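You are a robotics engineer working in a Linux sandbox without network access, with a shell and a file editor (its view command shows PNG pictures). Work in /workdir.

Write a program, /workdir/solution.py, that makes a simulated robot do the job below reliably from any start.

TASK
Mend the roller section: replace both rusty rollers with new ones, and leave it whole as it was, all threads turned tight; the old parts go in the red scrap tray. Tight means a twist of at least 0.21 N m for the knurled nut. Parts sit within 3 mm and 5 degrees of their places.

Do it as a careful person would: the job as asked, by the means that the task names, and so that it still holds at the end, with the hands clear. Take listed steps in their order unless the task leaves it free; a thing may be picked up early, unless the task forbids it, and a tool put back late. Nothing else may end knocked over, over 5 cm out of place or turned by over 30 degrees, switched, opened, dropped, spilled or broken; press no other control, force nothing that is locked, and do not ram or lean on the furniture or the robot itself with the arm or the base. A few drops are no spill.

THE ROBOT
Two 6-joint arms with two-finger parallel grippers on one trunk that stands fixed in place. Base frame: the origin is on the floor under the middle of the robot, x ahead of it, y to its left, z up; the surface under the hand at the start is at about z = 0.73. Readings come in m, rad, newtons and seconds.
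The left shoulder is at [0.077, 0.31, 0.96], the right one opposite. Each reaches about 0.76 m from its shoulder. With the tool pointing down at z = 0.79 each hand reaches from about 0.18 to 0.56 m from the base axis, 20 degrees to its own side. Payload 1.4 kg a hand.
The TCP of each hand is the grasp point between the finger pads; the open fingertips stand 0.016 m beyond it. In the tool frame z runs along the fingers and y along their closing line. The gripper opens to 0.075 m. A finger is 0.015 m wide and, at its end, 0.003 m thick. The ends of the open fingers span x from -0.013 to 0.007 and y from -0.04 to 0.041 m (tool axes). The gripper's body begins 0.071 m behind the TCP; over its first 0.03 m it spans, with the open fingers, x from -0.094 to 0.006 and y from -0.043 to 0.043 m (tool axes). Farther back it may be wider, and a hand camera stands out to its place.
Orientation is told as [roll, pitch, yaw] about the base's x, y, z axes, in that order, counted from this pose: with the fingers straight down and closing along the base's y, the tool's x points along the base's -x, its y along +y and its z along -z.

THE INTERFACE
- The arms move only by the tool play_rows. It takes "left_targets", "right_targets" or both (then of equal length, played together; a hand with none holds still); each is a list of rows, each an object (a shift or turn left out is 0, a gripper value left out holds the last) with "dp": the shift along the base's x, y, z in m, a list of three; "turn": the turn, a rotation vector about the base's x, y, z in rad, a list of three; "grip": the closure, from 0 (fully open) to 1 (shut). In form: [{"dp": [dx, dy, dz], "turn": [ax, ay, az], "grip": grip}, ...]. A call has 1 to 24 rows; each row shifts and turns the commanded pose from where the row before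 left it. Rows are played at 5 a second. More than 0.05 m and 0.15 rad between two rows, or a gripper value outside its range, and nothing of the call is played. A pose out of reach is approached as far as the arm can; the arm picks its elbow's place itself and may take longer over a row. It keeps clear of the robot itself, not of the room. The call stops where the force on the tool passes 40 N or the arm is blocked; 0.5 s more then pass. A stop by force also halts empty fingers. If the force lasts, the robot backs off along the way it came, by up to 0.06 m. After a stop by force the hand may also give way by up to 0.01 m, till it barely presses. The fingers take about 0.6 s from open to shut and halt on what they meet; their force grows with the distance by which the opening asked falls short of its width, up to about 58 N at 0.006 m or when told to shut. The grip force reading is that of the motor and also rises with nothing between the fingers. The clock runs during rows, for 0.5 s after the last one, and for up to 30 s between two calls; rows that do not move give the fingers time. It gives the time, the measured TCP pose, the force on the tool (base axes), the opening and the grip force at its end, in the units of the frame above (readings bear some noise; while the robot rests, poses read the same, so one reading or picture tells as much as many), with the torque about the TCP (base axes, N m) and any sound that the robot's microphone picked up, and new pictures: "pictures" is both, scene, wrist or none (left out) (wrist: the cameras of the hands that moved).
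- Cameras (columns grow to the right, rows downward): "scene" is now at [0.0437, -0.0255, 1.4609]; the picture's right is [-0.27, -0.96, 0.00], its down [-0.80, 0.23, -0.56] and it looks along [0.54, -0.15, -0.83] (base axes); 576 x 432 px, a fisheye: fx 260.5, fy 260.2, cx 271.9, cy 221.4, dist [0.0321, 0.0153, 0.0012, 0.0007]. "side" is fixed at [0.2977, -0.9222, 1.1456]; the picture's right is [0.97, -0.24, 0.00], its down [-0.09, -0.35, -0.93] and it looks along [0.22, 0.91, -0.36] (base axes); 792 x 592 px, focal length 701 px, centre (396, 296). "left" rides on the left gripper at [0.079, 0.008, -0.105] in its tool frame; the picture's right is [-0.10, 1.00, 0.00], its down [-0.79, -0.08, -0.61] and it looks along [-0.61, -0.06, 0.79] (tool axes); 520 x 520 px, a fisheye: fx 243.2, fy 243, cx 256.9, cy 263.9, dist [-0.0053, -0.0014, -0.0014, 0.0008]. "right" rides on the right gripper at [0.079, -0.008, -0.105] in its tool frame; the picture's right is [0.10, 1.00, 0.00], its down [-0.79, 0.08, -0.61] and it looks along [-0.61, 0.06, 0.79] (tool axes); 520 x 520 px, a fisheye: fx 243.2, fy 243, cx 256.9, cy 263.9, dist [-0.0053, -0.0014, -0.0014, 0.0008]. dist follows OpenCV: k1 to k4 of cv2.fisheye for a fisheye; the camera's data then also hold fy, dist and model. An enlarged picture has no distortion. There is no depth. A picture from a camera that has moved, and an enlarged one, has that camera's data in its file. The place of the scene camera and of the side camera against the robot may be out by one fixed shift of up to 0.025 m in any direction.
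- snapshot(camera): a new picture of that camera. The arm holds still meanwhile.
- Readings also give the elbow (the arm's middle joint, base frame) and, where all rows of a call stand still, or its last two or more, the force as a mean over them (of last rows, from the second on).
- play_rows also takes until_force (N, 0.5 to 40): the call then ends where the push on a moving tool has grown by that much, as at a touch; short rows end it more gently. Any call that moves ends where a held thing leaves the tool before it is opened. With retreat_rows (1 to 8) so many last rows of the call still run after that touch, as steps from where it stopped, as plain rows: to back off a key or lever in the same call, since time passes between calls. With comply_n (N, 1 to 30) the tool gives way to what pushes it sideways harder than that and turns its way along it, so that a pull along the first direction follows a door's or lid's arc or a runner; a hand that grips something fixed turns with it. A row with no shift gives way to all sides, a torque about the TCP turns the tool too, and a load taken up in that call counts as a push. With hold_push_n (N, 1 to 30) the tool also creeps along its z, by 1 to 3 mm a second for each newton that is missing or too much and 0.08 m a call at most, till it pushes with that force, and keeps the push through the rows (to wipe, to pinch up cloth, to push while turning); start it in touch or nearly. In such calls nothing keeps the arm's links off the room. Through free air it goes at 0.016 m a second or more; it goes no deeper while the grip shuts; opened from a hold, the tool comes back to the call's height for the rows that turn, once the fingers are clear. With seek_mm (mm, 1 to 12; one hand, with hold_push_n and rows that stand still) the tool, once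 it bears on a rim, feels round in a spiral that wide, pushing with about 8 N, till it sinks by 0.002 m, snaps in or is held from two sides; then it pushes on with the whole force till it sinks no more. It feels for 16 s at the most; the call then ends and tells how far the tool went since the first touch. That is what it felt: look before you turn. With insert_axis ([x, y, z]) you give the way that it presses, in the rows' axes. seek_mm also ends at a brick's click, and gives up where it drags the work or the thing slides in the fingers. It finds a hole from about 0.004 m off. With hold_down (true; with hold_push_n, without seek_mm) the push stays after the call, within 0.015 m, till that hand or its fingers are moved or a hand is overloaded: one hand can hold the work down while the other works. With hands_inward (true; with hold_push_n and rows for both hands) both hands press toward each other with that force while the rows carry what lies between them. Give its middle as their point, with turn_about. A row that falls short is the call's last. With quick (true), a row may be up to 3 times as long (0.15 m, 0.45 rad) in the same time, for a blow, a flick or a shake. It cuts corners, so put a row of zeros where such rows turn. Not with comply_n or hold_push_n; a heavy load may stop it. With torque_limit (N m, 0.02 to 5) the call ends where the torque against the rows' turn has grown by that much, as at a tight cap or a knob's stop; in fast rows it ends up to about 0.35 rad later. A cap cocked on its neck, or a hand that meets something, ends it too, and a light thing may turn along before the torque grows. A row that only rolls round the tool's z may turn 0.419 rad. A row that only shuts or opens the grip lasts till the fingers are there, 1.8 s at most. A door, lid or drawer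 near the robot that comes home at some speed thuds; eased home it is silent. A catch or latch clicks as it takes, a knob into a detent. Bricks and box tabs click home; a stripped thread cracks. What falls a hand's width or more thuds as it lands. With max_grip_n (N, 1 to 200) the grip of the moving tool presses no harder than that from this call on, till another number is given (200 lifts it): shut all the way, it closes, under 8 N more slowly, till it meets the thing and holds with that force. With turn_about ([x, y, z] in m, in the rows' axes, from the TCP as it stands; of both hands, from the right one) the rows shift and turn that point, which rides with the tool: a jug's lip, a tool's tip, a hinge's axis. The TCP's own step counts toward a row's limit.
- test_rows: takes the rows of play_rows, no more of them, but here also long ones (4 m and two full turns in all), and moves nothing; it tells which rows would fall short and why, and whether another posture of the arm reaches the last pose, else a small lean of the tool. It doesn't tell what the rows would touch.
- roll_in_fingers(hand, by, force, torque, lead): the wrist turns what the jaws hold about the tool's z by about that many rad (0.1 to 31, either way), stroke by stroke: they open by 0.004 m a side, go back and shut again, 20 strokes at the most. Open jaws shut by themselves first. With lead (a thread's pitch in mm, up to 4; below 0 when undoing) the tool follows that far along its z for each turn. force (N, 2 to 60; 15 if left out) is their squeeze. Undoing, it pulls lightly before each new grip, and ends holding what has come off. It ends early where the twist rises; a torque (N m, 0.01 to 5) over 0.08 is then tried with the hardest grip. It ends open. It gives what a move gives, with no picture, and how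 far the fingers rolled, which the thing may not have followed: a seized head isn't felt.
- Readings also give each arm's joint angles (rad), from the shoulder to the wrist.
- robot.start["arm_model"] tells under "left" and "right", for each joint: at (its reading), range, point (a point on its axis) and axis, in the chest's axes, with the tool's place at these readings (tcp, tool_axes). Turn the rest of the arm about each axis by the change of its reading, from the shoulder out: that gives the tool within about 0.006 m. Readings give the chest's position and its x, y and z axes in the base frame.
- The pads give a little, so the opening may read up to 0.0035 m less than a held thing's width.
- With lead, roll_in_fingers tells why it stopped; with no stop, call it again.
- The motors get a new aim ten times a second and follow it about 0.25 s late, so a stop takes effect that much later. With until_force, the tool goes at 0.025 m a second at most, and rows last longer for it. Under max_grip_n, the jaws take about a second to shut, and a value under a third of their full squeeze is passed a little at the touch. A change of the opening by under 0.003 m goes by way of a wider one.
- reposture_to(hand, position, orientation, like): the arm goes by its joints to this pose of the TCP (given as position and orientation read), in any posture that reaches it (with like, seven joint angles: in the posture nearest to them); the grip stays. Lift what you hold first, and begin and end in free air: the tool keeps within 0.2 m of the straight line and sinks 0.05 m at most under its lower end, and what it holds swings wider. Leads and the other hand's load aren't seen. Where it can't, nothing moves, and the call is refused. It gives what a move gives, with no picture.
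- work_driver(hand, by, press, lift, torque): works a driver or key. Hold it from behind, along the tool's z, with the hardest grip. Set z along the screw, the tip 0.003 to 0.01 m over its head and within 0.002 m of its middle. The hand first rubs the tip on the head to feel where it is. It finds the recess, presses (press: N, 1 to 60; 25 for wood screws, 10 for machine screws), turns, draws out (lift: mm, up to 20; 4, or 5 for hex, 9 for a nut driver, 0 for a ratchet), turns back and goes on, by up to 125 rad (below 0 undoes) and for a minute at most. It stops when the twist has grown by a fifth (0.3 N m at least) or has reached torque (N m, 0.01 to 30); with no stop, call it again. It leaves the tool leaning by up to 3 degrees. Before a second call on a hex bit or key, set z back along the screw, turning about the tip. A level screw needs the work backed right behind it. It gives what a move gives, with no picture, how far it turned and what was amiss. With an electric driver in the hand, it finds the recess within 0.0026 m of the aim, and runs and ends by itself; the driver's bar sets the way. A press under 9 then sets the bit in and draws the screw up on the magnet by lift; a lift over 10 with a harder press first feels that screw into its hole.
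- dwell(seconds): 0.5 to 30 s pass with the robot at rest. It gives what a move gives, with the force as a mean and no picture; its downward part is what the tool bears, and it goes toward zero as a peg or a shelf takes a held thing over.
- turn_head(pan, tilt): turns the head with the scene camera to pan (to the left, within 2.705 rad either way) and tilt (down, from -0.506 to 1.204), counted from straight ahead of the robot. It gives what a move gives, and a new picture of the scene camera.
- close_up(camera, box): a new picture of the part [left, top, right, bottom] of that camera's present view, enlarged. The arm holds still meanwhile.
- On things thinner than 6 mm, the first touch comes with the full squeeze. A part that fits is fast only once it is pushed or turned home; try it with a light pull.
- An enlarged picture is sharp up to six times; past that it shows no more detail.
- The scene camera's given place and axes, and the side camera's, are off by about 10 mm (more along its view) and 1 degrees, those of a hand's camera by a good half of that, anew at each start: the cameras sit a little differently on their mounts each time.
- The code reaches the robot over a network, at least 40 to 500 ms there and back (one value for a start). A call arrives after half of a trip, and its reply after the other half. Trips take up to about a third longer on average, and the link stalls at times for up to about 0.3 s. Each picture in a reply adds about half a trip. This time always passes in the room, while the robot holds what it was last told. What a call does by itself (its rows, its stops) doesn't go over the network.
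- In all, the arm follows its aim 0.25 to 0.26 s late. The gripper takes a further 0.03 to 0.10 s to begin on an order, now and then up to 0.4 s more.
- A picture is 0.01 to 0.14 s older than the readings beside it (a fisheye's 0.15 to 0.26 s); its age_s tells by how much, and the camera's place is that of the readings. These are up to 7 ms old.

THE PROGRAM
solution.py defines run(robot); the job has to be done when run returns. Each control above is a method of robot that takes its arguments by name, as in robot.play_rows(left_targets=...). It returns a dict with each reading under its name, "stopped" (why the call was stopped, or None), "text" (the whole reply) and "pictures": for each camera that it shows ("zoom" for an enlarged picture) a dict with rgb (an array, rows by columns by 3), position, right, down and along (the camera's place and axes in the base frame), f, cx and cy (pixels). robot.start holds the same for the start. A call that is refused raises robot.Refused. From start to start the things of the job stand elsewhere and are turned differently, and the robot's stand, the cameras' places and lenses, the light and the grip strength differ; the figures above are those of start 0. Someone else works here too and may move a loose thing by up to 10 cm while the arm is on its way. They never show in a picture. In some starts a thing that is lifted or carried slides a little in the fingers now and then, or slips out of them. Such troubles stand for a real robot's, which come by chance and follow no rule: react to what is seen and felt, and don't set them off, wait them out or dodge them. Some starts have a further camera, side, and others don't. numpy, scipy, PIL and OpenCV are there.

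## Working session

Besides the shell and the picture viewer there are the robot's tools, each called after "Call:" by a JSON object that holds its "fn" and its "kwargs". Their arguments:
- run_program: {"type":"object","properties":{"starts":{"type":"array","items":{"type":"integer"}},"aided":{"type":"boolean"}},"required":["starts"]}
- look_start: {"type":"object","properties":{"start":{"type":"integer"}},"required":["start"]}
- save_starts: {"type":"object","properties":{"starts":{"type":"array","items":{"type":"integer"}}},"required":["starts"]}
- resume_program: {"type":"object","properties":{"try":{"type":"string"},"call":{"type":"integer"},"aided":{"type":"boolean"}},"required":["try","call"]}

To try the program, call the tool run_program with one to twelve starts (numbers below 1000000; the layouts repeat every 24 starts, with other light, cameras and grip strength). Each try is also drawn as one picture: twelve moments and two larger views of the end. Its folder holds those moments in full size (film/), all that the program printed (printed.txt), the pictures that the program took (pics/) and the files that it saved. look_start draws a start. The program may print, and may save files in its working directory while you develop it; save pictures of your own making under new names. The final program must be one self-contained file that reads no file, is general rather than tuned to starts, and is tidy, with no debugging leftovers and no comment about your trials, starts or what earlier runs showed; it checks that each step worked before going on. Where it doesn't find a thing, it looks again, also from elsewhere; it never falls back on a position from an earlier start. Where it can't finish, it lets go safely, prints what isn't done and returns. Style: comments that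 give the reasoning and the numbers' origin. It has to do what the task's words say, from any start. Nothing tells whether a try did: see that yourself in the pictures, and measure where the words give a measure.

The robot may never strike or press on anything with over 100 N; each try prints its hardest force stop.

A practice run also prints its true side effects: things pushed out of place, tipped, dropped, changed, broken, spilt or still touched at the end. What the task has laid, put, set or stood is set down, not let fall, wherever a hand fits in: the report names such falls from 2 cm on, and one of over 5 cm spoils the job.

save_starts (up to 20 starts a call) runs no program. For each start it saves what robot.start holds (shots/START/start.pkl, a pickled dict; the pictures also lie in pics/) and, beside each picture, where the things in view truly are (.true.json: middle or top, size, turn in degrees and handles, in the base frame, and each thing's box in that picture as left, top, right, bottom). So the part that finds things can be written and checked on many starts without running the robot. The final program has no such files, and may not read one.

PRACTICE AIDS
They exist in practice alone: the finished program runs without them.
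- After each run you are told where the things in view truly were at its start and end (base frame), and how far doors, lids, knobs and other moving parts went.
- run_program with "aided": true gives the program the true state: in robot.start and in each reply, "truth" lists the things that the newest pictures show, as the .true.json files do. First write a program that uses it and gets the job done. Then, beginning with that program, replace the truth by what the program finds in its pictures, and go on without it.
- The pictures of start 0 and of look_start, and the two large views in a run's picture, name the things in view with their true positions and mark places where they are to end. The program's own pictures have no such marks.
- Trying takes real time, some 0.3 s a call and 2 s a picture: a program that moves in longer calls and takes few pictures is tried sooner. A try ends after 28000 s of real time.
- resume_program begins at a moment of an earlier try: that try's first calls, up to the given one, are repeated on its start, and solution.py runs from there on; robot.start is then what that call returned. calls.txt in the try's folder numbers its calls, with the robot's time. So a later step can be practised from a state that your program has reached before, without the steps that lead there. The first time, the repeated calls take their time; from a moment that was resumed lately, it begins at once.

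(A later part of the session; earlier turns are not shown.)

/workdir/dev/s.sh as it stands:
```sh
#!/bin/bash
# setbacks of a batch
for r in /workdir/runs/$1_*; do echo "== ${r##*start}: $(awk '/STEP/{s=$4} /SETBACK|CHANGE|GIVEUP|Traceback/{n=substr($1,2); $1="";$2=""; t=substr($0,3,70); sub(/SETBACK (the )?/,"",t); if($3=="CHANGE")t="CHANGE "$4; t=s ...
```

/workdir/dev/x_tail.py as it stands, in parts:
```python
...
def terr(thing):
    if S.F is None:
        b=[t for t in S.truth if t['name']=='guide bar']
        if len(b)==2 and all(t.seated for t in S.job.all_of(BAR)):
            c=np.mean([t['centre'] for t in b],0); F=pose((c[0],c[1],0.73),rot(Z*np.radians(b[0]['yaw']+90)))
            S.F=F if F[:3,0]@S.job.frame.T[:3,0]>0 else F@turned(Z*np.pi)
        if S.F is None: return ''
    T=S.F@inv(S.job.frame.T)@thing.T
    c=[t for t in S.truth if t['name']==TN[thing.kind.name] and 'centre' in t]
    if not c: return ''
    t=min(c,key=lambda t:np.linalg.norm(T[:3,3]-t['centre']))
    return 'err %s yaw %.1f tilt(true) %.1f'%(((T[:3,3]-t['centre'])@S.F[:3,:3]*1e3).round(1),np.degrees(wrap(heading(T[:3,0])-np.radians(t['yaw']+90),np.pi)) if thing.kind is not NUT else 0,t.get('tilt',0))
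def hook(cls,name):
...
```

Call:
{"fn": "run_program", "kwargs": {"starts": [28,52,76,58,59,70,72,73,74,75,77,78], "aided": true}}

```text
start 28: the program ran to its end; ended at 1068 s after 380 calls; force stops 0; side effects: none; picture: runs/028_start28/film.png
truly, at the start (base frame, m): steel roller middle [0.436, 0.272, 0.75], turned -73.0 degrees; steel roller middle [0.545, -0.105, 0.774], turned -90.0 degrees; steel roller middle [0.417, 0.062, 0.75], turned 93.0 degrees; steel roller middle [0.545, -0.245, 0.774], turned -90.0 degrees; guide bar middle [0.452, -0.14, 0.789], turned -90.0 degrees; guide bar middle [0.638, -0.14, 0.789], turned -90.0 degrees; knurled nut middle [0.452, -0.14, 0.808], turned -90.0 degrees; knurled nut middle [0.638, -0.14, 0.808], turned -90.0 degrees; rusty roller middle [0.545, -0.035, 0.774], turned -90.0 degrees; rusty roller middle [0.545, -0.175, 0.774], turned -90.0 degrees; red scrap tray top [0.515, -0.475, 0.733], turned -90.0 degrees; roller cradle middle [0.515, 0.18, 0.74], turned -90.0 degrees; scrap tray middle [0.515, -0.475, 0.752], turned -90.0 degrees
truly, at the end (base frame, m): steel roller middle [0.436, 0.272, 0.75], turned -73.0 degrees; steel roller middle [0.545, -0.105, 0.774], turned -90.0 degrees; steel roller middle [0.417, 0.062, 0.75], turned 93.0 degrees; steel roller middle [0.545, -0.245, 0.774], turned -90.0 degrees; guide bar middle [0.452, -0.14, 0.789], turned -90.0 degrees; guide bar middle [0.683, -0.137, 0.738], turned -89.0 degrees; knurled nut middle [0.452, -0.14, 0.808], turned -90.0 degrees; knurled nut middle [0.509, -0.354, 0.74], turned -112.0 degrees; rusty roller middle [0.545, -0.035, 0.774], turned -90.0 degrees; rusty roller middle [0.547, -0.174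, 0.774], turned 90.0 degrees; red scrap tray top [0.515, -0.475, 0.733], turned -90.0 degrees; brown mailer right front ear middle [0.363, 0.885, 0.731], turned to -0.0 degrees (shut 90.0, open 0.0); spare reflector middle [0.495, 0.685, 0.739], turned 10.0 degrees
truly, parts that move: brown mailer right inner wall turns from 90 (shut) to 0 (open) degrees: 0 at the start, 0 to 0 on the way, 0 at the end; brown mailer right front ear turns from 90 (shut) to 0 (open) degrees: -0 at the start, -0 to -0 on the way, -0 at the end; brown mailer right wall top turns from 90 (shut) to 0 (open) degrees: 0 at the start, 0 to 0 on the way, 0 at the end
GIVEUP finding the parts no way was found to move the bar

start 52: the program ran to its end; ended at 1291 s after 479 calls; force stops 0; side effects: none; picture: runs/028_start52/film.png
truly, at the start (base frame, m): steel roller middle [0.436, 0.271, 0.75], turned -73.0 degrees; steel roller middle [0.545, -0.105, 0.774], turned -90.0 degrees; steel roller middle [0.417, 0.061, 0.75], turned 93.0 degrees; steel roller middle [0.545, -0.245, 0.774], turned -90.0 degrees; guide bar middle [0.452, -0.14, 0.789], turned -90.0 degrees; guide bar middle [0.638, -0.14, 0.789], turned -90.0 degrees; knurled nut middle [0.452, -0.14, 0.808], turned -90.0 degrees; knurled nut middle [0.638, -0.14, 0.808], turned -90.0 degrees; rusty roller middle [0.545, -0.035, 0.774], turned -90.0 degrees; rusty roller middle [0.545, -0.175, 0.774], turned -90.0 degrees; red scrap tray top [0.515, -0.475, 0.733], turned -90.0 degrees; roller cradle middle [0.515, 0.18, 0.74], turned -90.0 degrees; scrap tray middle [0.515, -0.475, 0.752], turned -90.0 degrees
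truly, at the end (base frame, m): steel roller middle [0.436, 0.271, 0.75], turned -73.0 degrees; steel roller middle [0.545, -0.105, 0.774], turned -90.0 degrees; steel roller middle [0.417, 0.061, 0.75], turned 93.0 degrees; steel roller middle [0.545, -0.245, 0.774], turned -90.0 degrees; guide bar middle [0.452, -0.14, 0.789], turned -90.0 degrees; guide bar middle [0.638, -0.14, 0.789], turned -90.0 degrees; knurled nut middle [0.452, -0.14, 0.808], turned -90.0 degrees; knurled nut middle [0.343, -0.37, 0.74], turned -22.0 degrees; rusty roller middle [0.545, -0.035, 0.774], turned -90.0 degrees; rusty roller middle [0.546, -0.175, 0.774], turned -90.0 degrees; red scrap tray top [0.515, -0.475, 0.733], turned -90.0 degrees; leaflet middle [0.82, -0.116, 0.863], turned -80.0 degrees; scrap tray middle [0.515, -0.475, 0.752], turned -90.0 degrees; roller cradle middle [0.515, 0.18, 0.74], turned -90.0 degrees; brown mailer right front ear middle [0.363, 0.885, 0.731], turned to -0.0 degrees (shut 90.0, open 0.0); spare reflector middle [0.495, 0.685, 0.739], turned 10.0 degrees
truly, parts that move: brown mailer right front ear turns from 90 (shut) to 0 (open) degrees: -0 at the start, -0 to -0 on the way, -0 at the end; brown mailer right inner wall turns from 90 (shut) to 0 (open) degrees: 0 at the start, 0 to 0 on the way, 0 at the end; brown mailer right wall top turns from 90 (shut) to 0 (open) degrees: 0 at the start, 0 to 0 on the way, 0 at the end

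start 76: the program ran to its end; ended at 1156 s after 433 calls; force stops 0; side effects: none; picture: runs/028_start76/film.png
truly, at the start (base frame, m): steel roller middle [0.436, 0.271, 0.75], turned -73.0 degrees; steel roller middle [0.545, -0.105, 0.774], turned -90.0 degrees; steel roller middle [0.417, 0.061, 0.75], turned 93.0 degrees; steel roller middle [0.545, -0.245, 0.774], turned -90.0 degrees; guide bar middle [0.452, -0.14, 0.789], turned -90.0 degrees; guide bar middle [0.638, -0.14, 0.789], turned -90.0 degrees; knurled nut middle [0.452, -0.14, 0.808], turned -90.0 degrees; knurled nut middle [0.638, -0.14, 0.808], turned -90.0 degrees; rusty roller middle [0.545, -0.035, 0.774], turned -90.0 degrees; rusty roller middle [0.545, -0.175, 0.774], turned -90.0 degrees; red scrap tray top [0.515, -0.475, 0.733], turned -90.0 degrees; roller cradle middle [0.515, 0.18, 0.74], turned -90.0 degrees; scrap tray middle [0.515, -0.475, 0.752], turned -90.0 degrees
truly, at the end (base frame, m): steel roller middle [0.436, 0.271, 0.75], turned -73.0 degrees; steel roller middle [0.545, -0.105, 0.774], turned -90.0 degrees; steel roller middle [0.417, 0.061, 0.75], turned 93.0 degrees; steel roller middle [0.545, -0.245, 0.774], turned -90.0 degrees; guide bar middle [0.452, -0.14, 0.789], turned -90.0 degrees; guide bar middle [0.675, -0.15, 0.738], turned -90.0 degrees; knurled nut middle [0.452, -0.14, 0.808], turned -90.0 degrees; knurled nut middle [0.348, -0.371, 0.74], turned -55.0 degrees; rusty roller middle [0.545, -0.035, 0.774], turned -90.0 degrees; rusty roller middle [0.546, -0.175, 0.774], turned -90.0 degrees; red scrap tray top [0.515, -0.475, 0.733], turned -90.0 degrees; leaflet middle [0.82, -0.116, 0.863], turned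 -80.0 degrees; scrap tray middle [0.515, -0.475, 0.752], turned -90.0 degrees; roller cradle middle [0.515, 0.18, 0.74], turned -90.0 degrees; spare reflector middle [0.495, 0.685, 0.739], turned 10.0 degrees; brown mailer right front ear middle [0.363, 0.885, 0.731], turned to -0.0 degrees (shut 90.0, open 0.0)
truly, parts that move: brown mailer right front ear turns from 90 (shut) to 0 (open) degrees: -0 at the start, -0 to -0 on the way, -0 at the end; brown mailer right inner wall turns from 90 (shut) to 0 (open) degrees: 0 at the start, 0 to 0 on the way, 0 at the end

start 58: the program ran to its end; ended at 1270 s after 438 calls; force stops 0; side effects: none; picture: runs/028_start58/film.png
truly, at the start (base frame, m): steel roller middle [0.455, 0.591, 0.75], turned -139.0 degrees; steel roller middle [0.424, 0.417, 0.774], turned -45.0 degrees; steel roller middle [0.266, 0.354, 0.75], turned -127.0 degrees; steel roller middle [0.523, 0.318, 0.774], turned -45.0 degrees; guide bar middle [0.383, 0.327, 0.789], turned -45.0 degrees; guide bar middle [0.515, 0.458, 0.789], turned -45.0 degrees; knurled nut middle [0.383, 0.327, 0.808], turned -45.0 degrees; knurled nut middle [0.515, 0.458, 0.808], turned -45.0 degrees; rusty roller middle [0.375, 0.467, 0.774], turned -45.0 degrees; rusty roller middle [0.474, 0.368, 0.774], turned -45.0 degrees; red scrap tray top [0.665, 0.134, 0.733], turned -45.0 degrees; roller cradle middle [0.202, 0.598, 0.74], turned -45.0 degrees
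truly, at the end (base frame, m): steel roller middle [0.376, 0.467, 0.774], turned 135.0 degrees; steel roller middle [0.424, 0.417, 0.774], turned -45.0 degrees; steel roller middle [0.474, 0.368, 0.774], turned -45.0 degrees; steel roller middle [0.523, 0.318, 0.774], turned -45.0 degrees; guide bar middle [0.383, 0.327, 0.789], turned -45.0 degrees; guide bar middle [0.514, 0.459, 0.789], turned -45.0 degrees; knurled nut middle [0.383, 0.327, 0.808], turned 10.0 degrees; knurled nut middle [0.515, 0.458, 0.808], turned 32.0 degrees; rusty roller middle [0.655, 0.144, 0.754], turned 144.0 degrees; rusty roller middle [0.683, 0.097, 0.754], turned 135.0 degrees; roller cradle middle [0.202, 0.598, 0.74], turned -45.0 degrees

start 59: the program ran to its end; ended at 1037 s after 378 calls; force stops 0; side effects: none; picture: runs/028_start59/film.png
truly, at the start (base frame, m): steel roller middle [0.379, 0.374, 0.75], turned -77.0 degrees; steel roller middle [0.445, -0.055, 0.774], turned -90.0 degrees; steel roller middle [0.325, 0.117, 0.75], turned -106.0 degrees; steel roller middle [0.445, -0.195, 0.774], turned -90.0 degrees; guide bar middle [0.352, -0.09, 0.789], turned -90.0 degrees; guide bar middle [0.538, -0.09, 0.789], turned -90.0 degrees; knurled nut middle [0.352, -0.09, 0.808], turned -90.0 degrees; knurled nut middle [0.538, -0.09, 0.808], turned -90.0 degrees; rusty roller middle [0.445, 0.015, 0.774], turned -90.0 degrees; rusty roller middle [0.445, -0.125, 0.774], turned -90.0 degrees; red scrap tray top [0.415, -0.425, 0.733], turned -90.0 degrees; roller cradle middle [0.415, 0.23, 0.74], turned -90.0 degrees; scrap tray middle [0.415, -0.425, 0.752], turned -90.0 degrees
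truly, at the end (base frame, m): steel roller middle [0.445, 0.015, 0.774], turned -90.0 degrees; steel roller middle [0.445, -0.055, 0.774], turned -90.0 degrees; steel roller middle [0.447, -0.125, 0.774], turned -90.0 degrees; steel roller middle [0.445, -0.195, 0.774], turned -90.0 degrees; guide bar middle [0.352, -0.09, 0.789], turned -90.0 degrees; guide bar middle [0.538, -0.09, 0.789], turned -90.0 degrees; knurled nut middle [0.252, -0.017, 0.74], turned -13.0 degrees; knurled nut middle [0.498, -0.296, 0.74], turned -87.0 degrees; rusty roller middle [0.427, -0.456, 0.754], turned -91.0 degrees; rusty roller middle [0.42, -0.404, 0.754], turned -83.0 degrees; roller cradle middle [0.415, 0.23, 0.74], turned -90.0 degrees; scrap tray middle [0.415, -0.43, 0.752], turned -91.0 degrees; leaflet middle [0.732, -0.066, 0.863], turned -91.0 degrees; spare reflector middle [0.395, 0.735, 0.739], turned 10.0 degrees; brown mailer right inner wall middle [0.36, 0.861, 0.731], turned to 0.0 degrees (shut 90.0, open 0.0); brown mailer right front ear middle [0.263, 0.935, 0.731], turned to -0.0 degrees (shut 90.0, open 0.0)
truly, parts that move: brown mailer right inner wall turns from 90 (shut) to 0 (open) degrees: 0 at the start, 0 to 0 on the way, 0 at the end; brown mailer right front ear turns from 90 (shut) to 0 (open) degrees: -0 at the start, -0 to -0 on the way, -0 at the end; brown mailer right wall top turns from 90 (shut) to 0 (open) degrees: 0 at the start, 0 to 0 on the way, 0 at the end

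start 70: the program ran to its end; ended at 2739 s after 996 calls; force stops 0; side effects: none; picture: runs/028_start70/film.png
truly, at the start (base frame, m): steel roller middle [0.452, 0.361, 0.758], turned -90.0 degrees; steel roller middle [0.495, -0.005, 0.774], turned -90.0 degrees; steel roller middle [0.585, 0.233, 0.752], turned 40.0 degrees; steel roller middle [0.495, -0.145, 0.774], turned -90.0 degrees; guide bar middle [0.402, -0.04, 0.789], turned -90.0 degrees; guide bar middle [0.588, -0.04, 0.789], turned -90.0 degrees; knurled nut middle [0.402, -0.04, 0.808], turned -90.0 degrees; knurled nut middle [0.588, -0.04, 0.808], turned -90.0 degrees; rusty roller middle [0.495, 0.065, 0.774], turned -90.0 degrees; rusty roller middle [0.495, -0.075, 0.774], turned -90.0 degrees; red scrap tray top [0.465, -0.375, 0.733], turned -90.0 degrees; scrap tray middle [0.465, -0.375, 0.752], turned -90.0 degrees; roller cradle middle [0.452, 0.325, 0.74], turned -90.0 degrees
truly, at the end (base frame, m): steel roller middle [0.496, 0.065, 0.774], turned -90.0 degrees; steel roller middle [0.495, -0.005, 0.774], turned -90.0 degrees; steel roller middle [0.494, -0.075, 0.774], turned 90.0 degrees; steel roller middle [0.495, -0.145, 0.774], turned -90.0 degrees; guide bar middle [0.329, 0.02, 0.738], turned -89.0 degrees; guide bar middle [0.588, -0.04, 0.789], turned -90.0 degrees; knurled nut middle [0.3, -0.204, 0.74], turned 9.0 degrees; knurled nut middle [0.424, 0.185, 0.74], turned -49.0 degrees; rusty roller middle [0.462, -0.413, 0.754], turned -90.0 degrees; rusty roller middle [0.466, -0.348, 0.754], turned 99.0 degrees; red scrap tray top [0.465, -0.375, 0.733], turned -90.0 degrees; divider middle [0.485, -0.805, 0.786], turned -90.0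 degrees; spare reflector middle [0.445, 0.785, 0.739], turned 10.0 degrees
truly, parts that move: brown mailer right inner wall turns from 90 (shut) to 0 (open) degrees: 0 at the start, 0 to 0 on the way, 0 at the end; brown mailer right wall top turns from 90 (shut) to 0 (open) degrees: 0 at the start, 0 to 0 on the way, 0 at the end
GIVEUP putting the bars back the bar did not find its seat

start 72: the program ran to its end; ended at 1792 s after 555 calls; force stops 0; side effects: none; picture: runs/028_start72/film.png
truly, at the start (base frame, m): steel roller middle [0.521, 0.363, 0.75], turned -90.0 degrees; steel roller middle [0.495, -0.055, 0.774], turned -90.0 degrees; steel roller middle [0.502, 0.174, 0.758], turned -125.0 degrees; steel roller middle [0.495, -0.195, 0.774], turned -90.0 degrees; guide bar middle [0.402, -0.09, 0.789], turned -90.0 degrees; guide bar middle [0.588, -0.09, 0.789], turned -90.0 degrees; knurled nut middle [0.402, -0.09, 0.808], turned -90.0 degrees; knurled nut middle [0.588, -0.09, 0.808], turned -90.0 degrees; rusty roller middle [0.495, 0.015, 0.774], turned -90.0 degrees; rusty roller middle [0.495, -0.125, 0.774], turned -90.0 degrees; red scrap tray top [0.465, -0.425, 0.733], turned -90.0 degrees; scrap tray middle [0.465, -0.425, 0.752], turned -90.0 degrees; spare reflector middle [0.445, 0.735, 0.739], turned 10.0 degrees; roller cradle middle [0.523, 0.204, 0.74], turned -125.0 degrees
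truly, at the end (base frame, m): steel roller middle [0.494, 0.015, 0.774], turned -90.0 degrees; steel roller middle [0.495, -0.055, 0.774], turned -90.0 degrees; steel roller middle [0.494, -0.125, 0.774], turned -90.0 degrees; steel roller middle [0.495, -0.195, 0.774], turned -90.0 degrees; guide bar middle [0.402, -0.09, 0.789], turned -90.0 degrees; guide bar middle [0.588, -0.09, 0.789], turned -90.0 degrees; knurled nut middle [0.402, -0.09, 0.808], turned 119.0 degrees; knurled nut middle [0.588, -0.09, 0.808], turned -64.0 degrees; rusty roller middle [0.463, -0.463, 0.754], turned -91.0 degrees; rusty roller middle [0.466, -0.398, 0.754], turned -82.0 degrees; red scrap tray top [0.465, -0.425, 0.733], turned -90.0 degrees; spare reflector middle [0.445, 0.735, 0.739], turned 10.0 degrees
truly, parts that move: brown mailer right front ear turns from 90 (shut) to 0 (open) degrees: -0 at the start, -0 to -0 on the way, -0 at the end; brown mailer right inner wall turns from 90 (shut) to 0 (open) degrees: 0 at the start, 0 to 0 on the way, 0 at the end; brown mailer right wall top turns from 90 (shut) to 0 (open) degrees: 0 at the start, 0 to 0 on the way, 0 at the end

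start 73: the program ran to its end; ended at 991 s after 341 calls; force stops 0; side effects: none; picture: runs/028_start73/film.png
truly, at the start (base frame, m): steel roller middle [0.324, 0.208, 0.758], turned -98.0 degrees; steel roller middle [0.395, -0.155, 0.774], turned -90.0 degrees; steel roller middle [0.518, 0.042, 0.75], turned 126.0 degrees; steel roller middle [0.395, -0.295, 0.774], turned -90.0 degrees; guide bar middle [0.302, -0.19, 0.789], turned -90.0 degrees; guide bar middle [0.488, -0.19, 0.789], turned -90.0 degrees; knurled nut middle [0.302, -0.19, 0.808], turned -90.0 degrees; knurled nut middle [0.488, -0.19, 0.808], turned -90.0 degrees; rusty roller middle [0.395, -0.085, 0.774], turned -90.0 degrees; rusty roller middle [0.395, -0.225, 0.774], turned -90.0 degrees; red scrap tray top [0.365, -0.525, 0.733], turned -90.0 degrees; roller cradle middle [0.319, 0.172, 0.74], turned -98.0 degrees; scrap tray middle [0.365, -0.525, 0.752], turned -90.0 degrees; leaflet middle [0.707, -0.303, 0.863], turned -87.0 degrees
truly, at the end (base frame, m): steel roller middle [0.395, -0.085, 0.774], turned -90.0 degrees; steel roller middle [0.395, -0.155, 0.774], turned -90.0 degrees; steel roller middle [0.394, -0.225, 0.774], turned 90.0 degrees; steel roller middle [0.395, -0.295, 0.774], turned -90.0 degrees; guide bar middle [0.302, -0.191, 0.789], turned -90.0 degrees; guide bar middle [0.488, -0.189, 0.789], turned -90.0 degrees; knurled nut middle [0.274, 0.038, 0.74], turned 20.0 degrees; knurled nut middle [0.382, 0.027, 0.74], turned 39.0 degrees; rusty roller middle [0.363, -0.494, 0.754], turned -98.0 degrees; rusty roller middle [0.363, -0.551, 0.754], turned -99.0 degrees; red scrap tray top [0.365, -0.525, 0.733], turned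 -90.0 degrees; spare reflector middle [0.345, 0.635, 0.739], turned 10.0 degrees; brown mailer right inner wall middle [0.31, 0.761, 0.731], turned to 0.0 degrees (shut 90.0, open 0.0); brown mailer right front ear middle [0.213, 0.835, 0.731], turned to -0.0 degrees (shut 90.0, open 0.0); scrap tray middle [0.365, -0.525, 0.752], turned -90.0 degrees; brown mailer right wall top middle [0.31, 0.795, 0.731], turned to 0.0 degrees (shut 90.0, open 0.0)
truly, parts that move: brown mailer right inner wall turns from 90 (shut) to 0 (open) degrees: 0 at the start, 0 to 0 on the way, 0 at the end; brown mailer right front ear turns from 90 (shut) to 0 (open) degrees: -0 at the start, -0 to -0 on the way, -0 at the end; brown mailer right outer wall turns from 90 (shut) to 0 (open) degrees: 0 at the start, 0 to 0 on the way, 0 at the end; brown mailer right wall top turns from 90 (shut) to 0 (open) degrees: 0 at the start, 0 to 0 on the way, 0 at the end

start 74: the program ran to its end; ended at 984 s after 351 calls; force stops 0; side effects: none; picture: runs/028_start74/film.png
truly, at the start (base frame, m): steel roller middle [0.401, 0.44, 0.75], turned -54.0 degrees; steel roller middle [0.445, -0.005, 0.774], turned -90.0 degrees; steel roller middle [0.57, 0.211, 0.75], turned 142.0 degrees; steel roller middle [0.445, -0.145, 0.774], turned -90.0 degrees; guide bar middle [0.352, -0.04, 0.789], turned -90.0 degrees; guide bar middle [0.538, -0.04, 0.789], turned -90.0 degrees; knurled nut middle [0.352, -0.04, 0.808], turned -90.0 degrees; knurled nut middle [0.538, -0.04, 0.808], turned -90.0 degrees; rusty roller middle [0.445, 0.065, 0.774], turned -90.0 degrees; rusty roller middle [0.445, -0.075, 0.774], turned -90.0 degrees; red scrap tray top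 [0.415, -0.375, 0.733], turned -90.0 degrees; roller cradle middle [0.415, 0.28, 0.74], turned -90.0 degrees; scrap tray middle [0.415, -0.375, 0.752], turned -90.0 degrees
truly, at the end (base frame, m): steel roller middle [0.447, 0.065, 0.774], turned -90.0 degrees; steel roller middle [0.445, -0.005, 0.774], turned -90.0 degrees; steel roller middle [0.447, -0.075, 0.774], turned 90.0 degrees; steel roller middle [0.445, -0.145, 0.774], turned -90.0 degrees; guide bar middle [0.352, -0.04, 0.789], turned -90.0 degrees; guide bar middle [0.538, -0.04, 0.789], turned -90.0 degrees; knurled nut middle [0.254, -0.225, 0.74], turned 29.0 degrees; knurled nut middle [0.278, 0.221, 0.74], turned -2.0 degrees; rusty roller middle [0.412, -0.414, 0.754], turned -90.0 degrees; rusty roller middle [0.413, -0.348, 0.754], turned -81.0 degrees; red scrap tray top [0.415, -0.375, 0.733], turned -90.0 degrees; roller cradle middle [0.415, 0.28, 0.74], turned -90.0 degrees; scrap tray middle [0.415, -0.375, 0.752], turned -90.0 degrees; spare reflector middle [0.395, 0.785, 0.739], turned 10.0 degrees; leaflet middle [0.749, -0.154, 0.863], turned -84.0 degrees
truly, parts that move: brown mailer right inner wall turns from 90 (shut) to 0 (open) degrees: 0 at the start, 0 to 0 on the way, 0 at the end

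start 75: the program ran to its end; ended at 1304 s after 413 calls; force stops 0; side effects: none; picture: runs/028_start75/film.png
truly, at the start (base frame, m): steel roller middle [0.387, 0.326, 0.75], turned -56.0 degrees; steel roller middle [0.495, -0.055, 0.774], turned -90.0 degrees; steel roller middle [0.53, 0.108, 0.75], turned -89.0 degrees; steel roller middle [0.495, -0.195, 0.774], turned -90.0 degrees; guide bar middle [0.402, -0.09, 0.789], turned -90.0 degrees; guide bar middle [0.588, -0.09, 0.789], turned -90.0 degrees; knurled nut middle [0.402, -0.09, 0.808], turned -90.0 degrees; knurled nut middle [0.588, -0.09, 0.808], turned -90.0 degrees; rusty roller middle [0.495, 0.015, 0.774], turned -90.0 degrees; rusty roller middle [0.495, -0.125, 0.774], turned -90.0 degrees; red scrap tray top [0.465, -0.425, 0.733], turned -90.0 degrees; roller cradle middle [0.465, 0.23, 0.74], turned -90.0 degrees; scrap tray middle [0.465, -0.425, 0.752], turned -90.0 degrees
truly, at the end (base frame, m): steel roller middle [0.495, 0.015, 0.774], turned -90.0 degrees; steel roller middle [0.495, -0.055, 0.774], turned -90.0 degrees; steel roller middle [0.495, -0.125, 0.774], turned -90.0 degrees; steel roller middle [0.495, -0.195, 0.774], turned -90.0 degrees; guide bar middle [0.375, -0.092, 0.738], turned -91.0 degrees; guide bar middle [0.588, -0.091, 0.789], turned -90.0 degrees; knurled nut middle [0.305, 0.142, 0.74], turned 115.0 degrees; knurled nut middle [0.346, 0.21, 0.74], turned -7.0 degrees; rusty roller middle [0.462, -0.463, 0.754], turned -90.0 degrees; rusty roller middle [0.463, -0.399, 0.754], turned -81.0 degrees; red scrap tray top [0.465, -0.425, 0.733], turned -90.0 degrees; spare reflector middle [0.445, 0.735, 0.739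], turned 10.0 degrees
truly, parts that move: brown mailer right front ear turns from 90 (shut) to 0 (open) degrees: -0 at the start, -0 to -0 on the way, -0 at the end; brown mailer right inner wall turns from 90 (shut) to 0 (open) degrees: 0 at the start, 0 to 0 on the way, 0 at the end; brown mailer right wall top turns from 90 (shut) to 0 (open) degrees: 0 at the start, 0 to 0 on the way, 0 at the end
GIVEUP putting the bars back no way was found to move the bar

start 77: the program ran to its end; ended at 983 s after 349 calls; force stops 0; side effects: none; picture: runs/028_start77/film.png
truly, at the start (base frame, m): steel roller middle [0.435, 0.297, 0.75], turned 58.0 degrees; steel roller middle [0.495, -0.155, 0.774], turned -90.0 degrees; steel roller middle [0.503, 0.066, 0.758], turned -62.0 degrees; steel roller middle [0.495, -0.295, 0.774], turned -90.0 degrees; guide bar middle [0.402, -0.19, 0.789], turned -90.0 degrees; guide bar middle [0.588, -0.19, 0.789], turned -90.0 degrees; knurled nut middle [0.402, -0.19, 0.808], turned -90.0 degrees; knurled nut middle [0.588, -0.19, 0.808], turned -90.0 degrees; rusty roller middle [0.495, -0.085, 0.774], turned -90.0 degrees; rusty roller middle [0.495, -0.225, 0.774], turned -90.0 degrees; red scrap tray top [0.465, -0.525, 0.733], turned -90.0 degrees; scrap tray middle [0.465, -0.525, 0.752], turned -90.0 degrees; spare reflector middle [0.445, 0.635, 0.739], turned 10.0 degrees; roller cradle middle [0.486, 0.098, 0.74], turned -62.0 degrees; brown mailer right inner wall middle [0.41, 0.761, 0.731], turned to 0.0 degrees (shut 90.0, open 0.0)
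truly, at the end (base frame, m): steel roller middle [0.494, -0.085, 0.774], turned 90.0 degrees; steel roller middle [0.495, -0.155, 0.774], turned -90.0 degrees; steel roller middle [0.494, -0.225, 0.774], turned -90.0 degrees; steel roller middle [0.495, -0.295, 0.774], turned -90.0 degrees; guide bar middle [0.402, -0.19, 0.789], turned -90.0 degrees; guide bar middle [0.588, -0.19, 0.789], turned -90.0 degrees; knurled nut middle [0.337, 0.053, 0.74], turned 104.0 degrees; knurled nut middle [0.483, -0.391, 0.74], turned -99.0 degrees; rusty roller middle [0.463, -0.563, 0.754], turned -90.0 degrees; rusty roller middle [0.464, -0.497, 0.754], turned -81.0 degrees; red scrap tray top [0.465, -0.525, 0.733], turned -90.0 degrees; roller cradle middle [0.486, 0.098, 0.74], turned -62.0 degrees; scrap tray middle [0.465, -0.525, 0.752], turned -90.0 degrees; brown mailer right front ear middle [0.313, 0.835, 0.731], turned to -0.0 degrees (shut 90.0, open 0.0); spare reflector middle [0.445, 0.635, 0.739], turned 10.0 degrees; brown mailer right inner wall middle [0.41, 0.761, 0.731], turned to 0.0 degrees (shut 90.0, open 0.0)
truly, parts that move: brown mailer right inner wall turns from 90 (shut) to 0 (open) degrees: 0 at the start, 0 to 0 on the way, 0 at the end; brown mailer right front ear turns from 90 (shut) to 0 (open) degrees: -0 at the start, -0 to -0 on the way, -0 at the end; brown mailer right wall top turns from 90 (shut) to 0 (open) degrees: 0 at the start, 0 to 0 on the way, 0 at the end; brown mailer right outer wall turns from 90 (shut) to 0 (open) degrees: 0 at the start, 0 to 0 on the way, 0 at the end

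start 78: the program ran to its end; ended at 922 s after 318 calls; force stops 0; side effects: none; picture: runs/028_start78/film.png
truly, at the start (base frame, m): steel roller middle [0.471, 0.108, 0.75], turned 105.0 degrees; steel roller middle [0.445, -0.055, 0.774], turned -90.0 degrees; steel roller middle [0.548, 0.2, 0.758], turned -88.0 degrees; steel roller middle [0.445, -0.195, 0.774], turned -90.0 degrees; guide bar middle [0.352, -0.09, 0.789], turned -90.0 degrees; guide bar middle [0.538, -0.09, 0.789], turned -90.0 degrees; knurled nut middle [0.352, -0.09, 0.808], turned -90.0 degrees; knurled nut middle [0.538, -0.09, 0.808], turned -90.0 degrees; rusty roller middle [0.445, 0.015, 0.774], turned -90.0 degrees; rusty roller middle [0.445, -0.125, 0.774], turned -90.0 degrees; red scrap tray top [0.415, -0.425, 0.733], turned -90.0 degrees; scrap tray middle [0.415, -0.425, 0.752], turned -90.0 degrees; spare reflector middle [0.395, 0.735, 0.739], turned 10.0 degrees; roller cradle middle [0.547, 0.236, 0.74], turned -88.0 degrees
truly, at the end (base frame, m): steel roller middle [0.444, -0.125, 0.774], turned 90.0 degrees; steel roller middle [0.445, -0.055, 0.774], turned -90.0 degrees; steel roller middle [0.445, 0.015, 0.774], turned -90.0 degrees; steel roller middle [0.445, -0.195, 0.774], turned -90.0 degrees; guide bar middle [0.328, -0.064, 0.739], turned -90.0 degrees; guide bar middle [0.538, -0.09, 0.789], turned -90.0 degrees; knurled nut middle [0.267, -0.262, 0.74], turned -94.0 degrees; knurled nut middle [0.36, 0.169, 0.74], turned -20.0 degrees; rusty roller middle [0.416, -0.481, 0.754], turned -90.0 degrees; rusty roller middle [0.415, -0.397, 0.754], turned -81.0 degrees; red scrap tray top [0.415, -0.425, 0.733],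 turned -90.0 degrees; spare reflector middle [0.395, 0.735, 0.739], turned 10.0 degrees; brown mailer right inner wall middle [0.36, 0.861, 0.731], turned to 0.0 degrees (shut 90.0, open 0.0); scrap tray middle [0.415, -0.425, 0.752], turned -90.0 degrees; brown mailer right front ear middle [0.263, 0.935, 0.731], turned to -0.0 degrees (shut 90.0, open 0.0); divider middle [0.435, -0.855, 0.786], turned -90.0 degrees
truly, parts that move: brown mailer right inner wall turns from 90 (shut) to 0 (open) degrees: 0 at the start, 0 to 0 on the way, 0 at the end; brown mailer right front ear turns from 90 (shut) to 0 (open) degrees: -0 at the start, -0 to -0 on the way, -0 at the end; brown mailer right wall top turns from 90 (shut) to 0 (open) degrees: 0 at the start, 0 to 0 on the way, 0 at the end
GIVEUP putting the bars back no way was found to move the bar
```

```bash
cd /workdir; grep -h TRIAL runs/028_start{28,52,76}/out.txt | cut -d' ' -f3- | sed 's/room [0-9.]* //; s/at x[^|]*| //' | sort -k2n -k3n -k4n | cut -c1-215; dev/s.sh 028
```

```text
TRIAL 9 3 4 FAIL shut x0 z0.5 w19.5 F-0,1 | up x-0 z14.0 w17.0 F-1,-6
TRIAL 9 3 4 FAIL shut x1 z-0.5 w18.6 F-2,1 | up x0 z9.4 w17.5 F8,-4
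TRIAL 9 3 4 FAIL shut x1 z2.1 w18.9 F2,0 | up x1 z6.9 w17.4 F12,-7 | up x1 z22.4 w16.5 F8,-7
TRIAL 12 6 3 FAIL shut x1 z0.6 w18.6 F1,2 | up x1 z9.3 w17.3 F11,-6 | up x2 z17.7 w17.2 F7,-8
TRIAL 12 6 3 FAIL shut x1 z1.1 w18.8 F1,2 | up x1 z6.4 w17.5 F10,-9 | up x1 z21.2 w16.9 F4,-7
TRIAL 12 6 3 shut x1 z0.7 w19.4 F0,-0 | up x2 z10.7 w17.0 F2,-7 | up x2 z21.7 w17.0 F6,-8 | up x6 z50.6 w15.7 F-0,-4 [(0.832, -93.0, 21)]
TRIAL 15 0 5 FAIL shut x0 z0.8 w18.8 F1,1 | up x-0 z4.9 w17.6 F14,-8 | up x-1 z18.6 w16.7 F13,-9
TRIAL 15 0 5 FAIL shut x1 z1.5 w18.5 F-2,1 | up x-1 z4.9 w17.1 F12,-8 | up x-1 z20.2 w16.5 F6,-8
TRIAL 15 4 0 FAIL shut x0 z1.3 w18.7 F-2,1 | up x2 z8.9 w17.4 F-2,-7 | up x1 z17.4 w16.7 F3,-8
TRIAL 15 4 0 FAIL shut x1 z1.2 w18.6 F1,1 | up x3 z6.3 w17.6 F-0,-10 | up x4 z15.6 w17.5 F-1,-11
TRIAL 15 4 0 shut x1 z1.6 w18.7 F-3,2 | up x1 z8.2 w17.0 F2,-9 | up x0 z30.5 w16.3 F-1,-5 | up x0 z34.3 w15.9 F-6,-3 | up x4 z53.9 w15.8 F1,-4 [(0.834, -92.0, 17)]
TRIAL 15 4 5 FAIL shut x2 z2.0 w18.8 F-3,1 | up x1 z6.2 w17.2 F3,-6 | up x-1 z27.9 w16.4 F-1,-8 | up x3 z62.6 w16.0 F-3,-3
TRIAL 15 4 5 shut x1 z0.7 w18.3 F5,2 | up x0 z4.4 w17.3 F8,-8 | up x-1 z35.2 w16.1 F1,-4 [(0.817, -92.0, 13)]
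TRIAL 15 4 5 shut x2 z2.0 w18.8 F-3,1 | up x1 z6.2 w17.2 F3,-6 | up x-1 z27.9 w16.4 F-1,-8 | up x3 z62.6 w16.0 F-3,-3 [(0.843, -96.0, 20)]
TRIAL 25 4 5 FAIL shut x0 z1.3 w18.3 F2,1 | up x1 z4.6 w17.5 F13,-8 | up x-0 z11.3 w16.8 F9,-10 | up x0 z25.7 w16.0 F6,-12
TRIAL 25 4 5 shut x1 z-1.8 w18.9 F2,1 | up x1 z1.2 w18.1 F10,-8 | up x1 z4.1 w17.8 F14,-12 | up x-1 z25.8 w16.2 F7,-10 | up x-4 z45.7 w16.2 F2,-4 [(0.829, -91.0, 14)]
TRIAL 25 4 5 shut x3 z2.0 w12.5 F4,-0 | up x3 z4.0 w11.7 F9,-9 | up x4 z6.7 w11.2 F5,-14 | up x5 z10.5 w9.5 F-0,-22 | up x15 z28.7 w7.6 F4,-16 [(0.738, -90.0, 90)]
TRIAL 25 8 0 shut x1 z2.3 w18.2 F2,1 | up x4 z3.8 w17.8 F-0,-11 | up x5 z5.5 w17.3 F2,-13 | up x5 z11.9 w16.6 F-1,-8 | up x14 z77.1 w15.6 F3,-2 [(0.859, -89.0, 18)]
TRIAL 25 8 0 shut x1 z2.7 w17.4 F-0,3 | up x5 z5.2 w17.2 F-2,-12 | up x6 z11.2 w16.9 F2,-11 | up x7 z40.2 w15.9 F-0,-3 [(0.823, -91.0, 13)]
TRIAL 40 6 6 shut x-0 z1.2 w18.0 F-1,-1 | up x0 z6.4 w16.9 F5,-7 | up x5 z41.2 w15.3 F2,-4 [(0.82, -90.0, 12)]
TRIAL 40 6 6 shut x1 z1.0 w17.9 F4,-0 | up x1 z4.8 w17.2 F8,-10 | up x-0 z35.1 w16.2 F1,-5 [(0.816, -90.0, 10)]
TRIAL 40 6 6 shut x1 z1.0 w18.3 F4,1 | up x1 z4.6 w17.3 F13,-7 | up x1 z7.9 w16.8 F10,-11 | up x-1 z49.1 w15.3 F-1,-4 [(0.834, -92.0, 15)]
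TRIAL 200 4 6 shut x1 z1.5 w17.5 F1,0 | up x1 z4.9 w16.9 F14,-8 | up x1 z8.2 w16.6 F11,-12 | up x2 z19.3 w15.9 F7,-13 | up x-5 z45.0 w15.4 F3,-4 [(0.825, -90.0, 6)]
TRIAL 200 4 6 shut x1 z1.6 w17.6 F-3,-0 | up x0 z4.7 w17.1 F9,-8 | up x1 z8.7 w16.6 F7,-12 | up x-3 z51.5 w15.5 F-2,-5 [(0.836, -90.0, 11)]
== 28:  | s8@140 stopped in row 3 (right hand): the held th | s8@154 stopped in row 17 (right hand): the held t | s8@168 stopped in row 5 (right hand): the held th | s9@288 bar did not find its seat | s9@364 stopped in row 8 (right hand): the held th | s9@380 no way was found to move the bar++++++ | s9@380 GIVEUP finding the parts no way was found 
== 52:  | s7@110 nut does not show in the fingers as it sho | s8@135 stopped in row 14 (right hand): the held t | s9@225 stopped in row 11 (right hand): the held t | s9@330 bar sticks | s8@343 stopped in row 16 (right hand): the held t | s8@354 stopped in row 19 (right hand): the held t | s8@474 stopped in row 17 (right hand): the held t
== 58:  | s7@70 injected slip
== 59:  | s8@92 fingers lost the nut+ | s11@241 injected slip+
== 70:  | s8@161 injected slip | s9@180 stopped in row 9 (left hand): the held thi | s10@196 fingers did not get around the bar+ | s16@527 bar did not find its seat++ | s16@752 bar is not where it was++ | s16@883 bar did not find its seat+ | s16@986 GIVEUP putting the bars back the bar did n
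== 72:  | s17@353 injected slip+
== 73:  | s7@61 CHANGE cradle | s10@147 injected slip+++
== 74:  | s9@156 stopped in row 13 (right hand): the held t | s10@179 injected slip+ | s14@291 CHANGE cradle | s16@345 injected slip
== 75:  | s11@203 injected slip | s13@254 fingers did not get around the new roller | s14@294 left arm fell short | s14@303 new roller does not show in the fingers as | s14@310 CHANGE cradle | s16@398 injected slip | s16@403 no way was found to move the bar++++++ | s16@411 GIVEUP putting the bars back no way was fo
== 76:  | s7@111 nut does not show in the fingers as it sho | s8@136 stopped in row 7 (right hand): the held th | s8@279 stopped in row 6 (right hand): the held th+ | s8@410 bar does not show in the fingers as it sho
== 77:  | s10@176 fingers did not get around the bar+ | s16@342 injected slip
== 78:  | s10@175 injected slip+++ | s16@302 stopped in row 12 (right hand): the held t | s16@308 no way was found to move the bar++++++ | s16@316 GIVEUP putting the bars back no way was fo
```

```bash
cd /workdir; for k in 58 59 70 72 73 74 75 77 78; do echo == $k; grep -A1 "INJECT\| found\|GIVEUP" runs/028_start$k/out.txt | grep "INJECT\| found\|GIVEUP" | sed -e 's/  */ /g' -e 's/tilt(true)/t/' | cut -c1-120; done
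```

```text
== 58
[69 285] INJECT nut [-39.4 201.4 37.2 -27.2 0.8] row 4 of 10
[77 301] found [-40.8 198.9 14.2 -44.2 -0. ] err [-0.2 0.5 4.2] yaw 0.0 t 0.0
== 59
[240 734] INJECT rusty roller [ -23.9 -316.9 99.5 6.8 0.7] row 14 of 25
[249 748] found [ -25.3 -315.4 23. 6.7 -0.2] err [-0.3 -1.4 -1. ] yaw -0.3 t 2.0
[278 824] INJECT new roller [-123.7 203.7 76.5 -16.3 -0. ] row 1 of 39
[288 852] found [-122.6 204. 20. -16.4 -0.9] err [0.4 1. 0. ] yaw -0.4 t 0.0
== 70
[160 581] INJECT nut [-70.5 226.5 48.3 57.7 1. ] row 15 of 25
[171 614] found [-71.2 226.3 14.2 0.4 -0. ] err [-0.2 1.3 4.2] yaw 0.0 t 0.0
[190 672] found [-130.1 16.7 10.1 88.6 0.1] err [ 0.9 12.7 2.1] yaw 89.6 t 90.0
[757 2142] found [-182. 71.9 9.5 -89.2 0. ] err [-2. -0.1 1.5] yaw 89.8 t 90.0
[768 2193] found [-182.1 73.9 9.9 -89.4 -0. ] err [-2.1 1.9 1.9] yaw 89.6 t 90.0
[777 2234] found [-182. 72.5 9.6 -89.3 0. ] err [-2. 0.5 1.6] yaw 89.7 t 90.0
[986 2702] GIVEUP putting the bars back the bar did not find its seat
== 72
[352 1143] INJECT nut [-104.9 205.6 81.6 5.7 1.5] row 4 of 35
[362 1175] found [-105.7 205.3 14. 0.8 -0. ] err [0.3 0.3 4. ] yaw 0.0 t 0.0
[467 1556] INJECT nut [-113.8 -203. 24.2 61.2 0.1] row 1 of 7
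[475 1573] found [-117.9 -206.4 14.2 0.8 -0. ] err [-0.9 -1.4 4.2] yaw 0.0 t 0.0
== 73
[146 472] INJECT bar [141.4 -33.2 63.6 89.5 -1.1] row 17 of 26
[153 485] found [140.7 -34.5 9. 89.1 -0. ] err [-0.3 -1.5 0. ] yaw -89.9 t 0.0
[165 521] INJECT rusty roller [ 5. -175. 107.9 5.1 -1.4] row 8 of 26
[174 539] found [ 3.2 -203.7 20. 1.4 -0.7] err [ 0.2 -0.7 -0. ] yaw 0.4 t 74.0
[244 717] INJECT new roller [ -6.4 104.3 103.1 0.7 0. ] row 14 of 24
[263 782] found [ -7.6 103. 65.4 3.9 -9.9] err [-5.6 5. 7.4] yaw 1.9 t 17.0
[295 882] INJECT bar [ 96.4 2.1 185.1 89. 0. ] row 17 of 30
[301 890] found [148.3 0.6 9. -89.2 -0. ] err [ 0.3 -0.4 0. ] yaw 89.8 t 180.0
== 74
[165 538] found [-145.2 32.1 9. 87. 0.1] err [-0.2 0.1 -0. ] yaw -90.0 t 0.0
[178 580] INJECT bar [ 16.9 -209.9 52.1 0.5 -0.2] row 31 of 33
[185 592] found [ 17.2 -211.3 9. 0.4 0.1] err [ 0.2 -2.3 0. ] yaw -89.6 t 0.0
[192 618] INJECT rusty roller [ -2.6 -36.3 77.6 -0. -0.1] row 5 of 11
[201 637] found [ -3.9 -33.8 55.2 -1.2 -5.1] err [-0.9 1.2 -2.8] yaw -2.2 t 9.0
[344 974] INJECT bar [-93.8 -0.4 93.4 89.9 -0. ] row 6 of 13
[351 984] found [-93.2 -0.2 59.1 89.9 0.1] err [-0.2 -0.2 0.1] yaw 89.9 t 0.0
== 75
[202 702] INJECT rusty roller [ 1.8 -34. 89.9 0.1 0.1] row 9 of 11
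[211 723] found [ 1.8 -34.8 43.2 0.5 -0.9] err [ 0.8 0.2 -0.8] yaw 0.5 t 12.0
[293 951] INJECT new roller [ -3.9 105.4 78.4 1.1 -0.7] row 3 of 13
[308 983] found [ -2.7 103.2 52.3 2.7 -3.4] err [-0.7 -1.8 -5.7] yaw -2.3 t 35.0
[397 1203] INJECT bar [-100. -3.6 116.6 89.3 -1.1] row 7 of 18
[403 1212] found [-119.6 4.9 9. 89.3 0. ] err [0.4 6.9 1. ] yaw -89.7 t 90.0
[403 1212] SETBACK no way was found to move the bar
[405 1231] SETBACK no way was found to move the bar
[406 1241] SETBACK no way was found to move the bar
[408 1253] SETBACK no way was found to move the bar
[409 1263] SETBACK no way was found to move the bar
[410 1273] SETBACK no way was found to move the bar
[411 1284] SETBACK no way was found to move the bar
[411 1284] GIVEUP putting the bars back no way was found to move the bar
== 77
[341 969] INJECT bar [-92.3 -0.1 66.7 -90. 0.5] row 2 of 6
[349 982] found [-93.4 -0.5 59.1 -89.8 0.1] err [-0.4 -0.5 0.1] yaw -89.8 t 0.0
== 78
[174 525] INJECT bar [ 29.3 -202.3 23.1 0.1 0.4] row 6 of 12
[182 540] found [ 30.9 -200.7 9.1 0.2 0. ] err [-0.1 -0.7 0.1] yaw -89.8 t 0.0
[214 621] INJECT rusty roller [ -29.5 -379.9 86.6 -1. 1.3] row 21 of 31
[223 637] found [ -28.3 -392.7 23. -0.6 -0. ] err [ 0.7 -1.7 -1. ] yaw -0.6 t 46.0
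[233 668] INJECT new roller [ 1.8 -32.2 97.2 -0.5 0.5] row 21 of 27
[240 680] found [ -0.4 -34.6 42.6 0.1 -0.2] err [ 0.6 0.4 -1.4] yaw 0.1 t 59.0
[256 724] INJECT new roller [ -0.3 105.5 68.9 0.2 -0.9] row 7 of 12
[264 739] found [ 0.5 105.5 42.1 -0.1 0.2] err [ 0.5 0.5 -1.9] yaw -0.1 t 22.0
[308 838] found [-117. 25.6 9. -89.9 -0. ] err [-0. -0.4 0. ] yaw -89.9 t 0.0
[308 838] SETBACK no way was found to move the bar
[310 852] SETBACK no way was found to move the bar
[311 862] SETBACK no way was found to move the bar
[312 872] SETBACK no way was found to move the bar
[314 883] SETBACK no way was found to move the bar
[315 894] SETBACK no way was found to move the bar
[316 904] SETBACK no way was found to move the bar
[316 904] GIVEUP putting the bars back no way was found to move the bar
```

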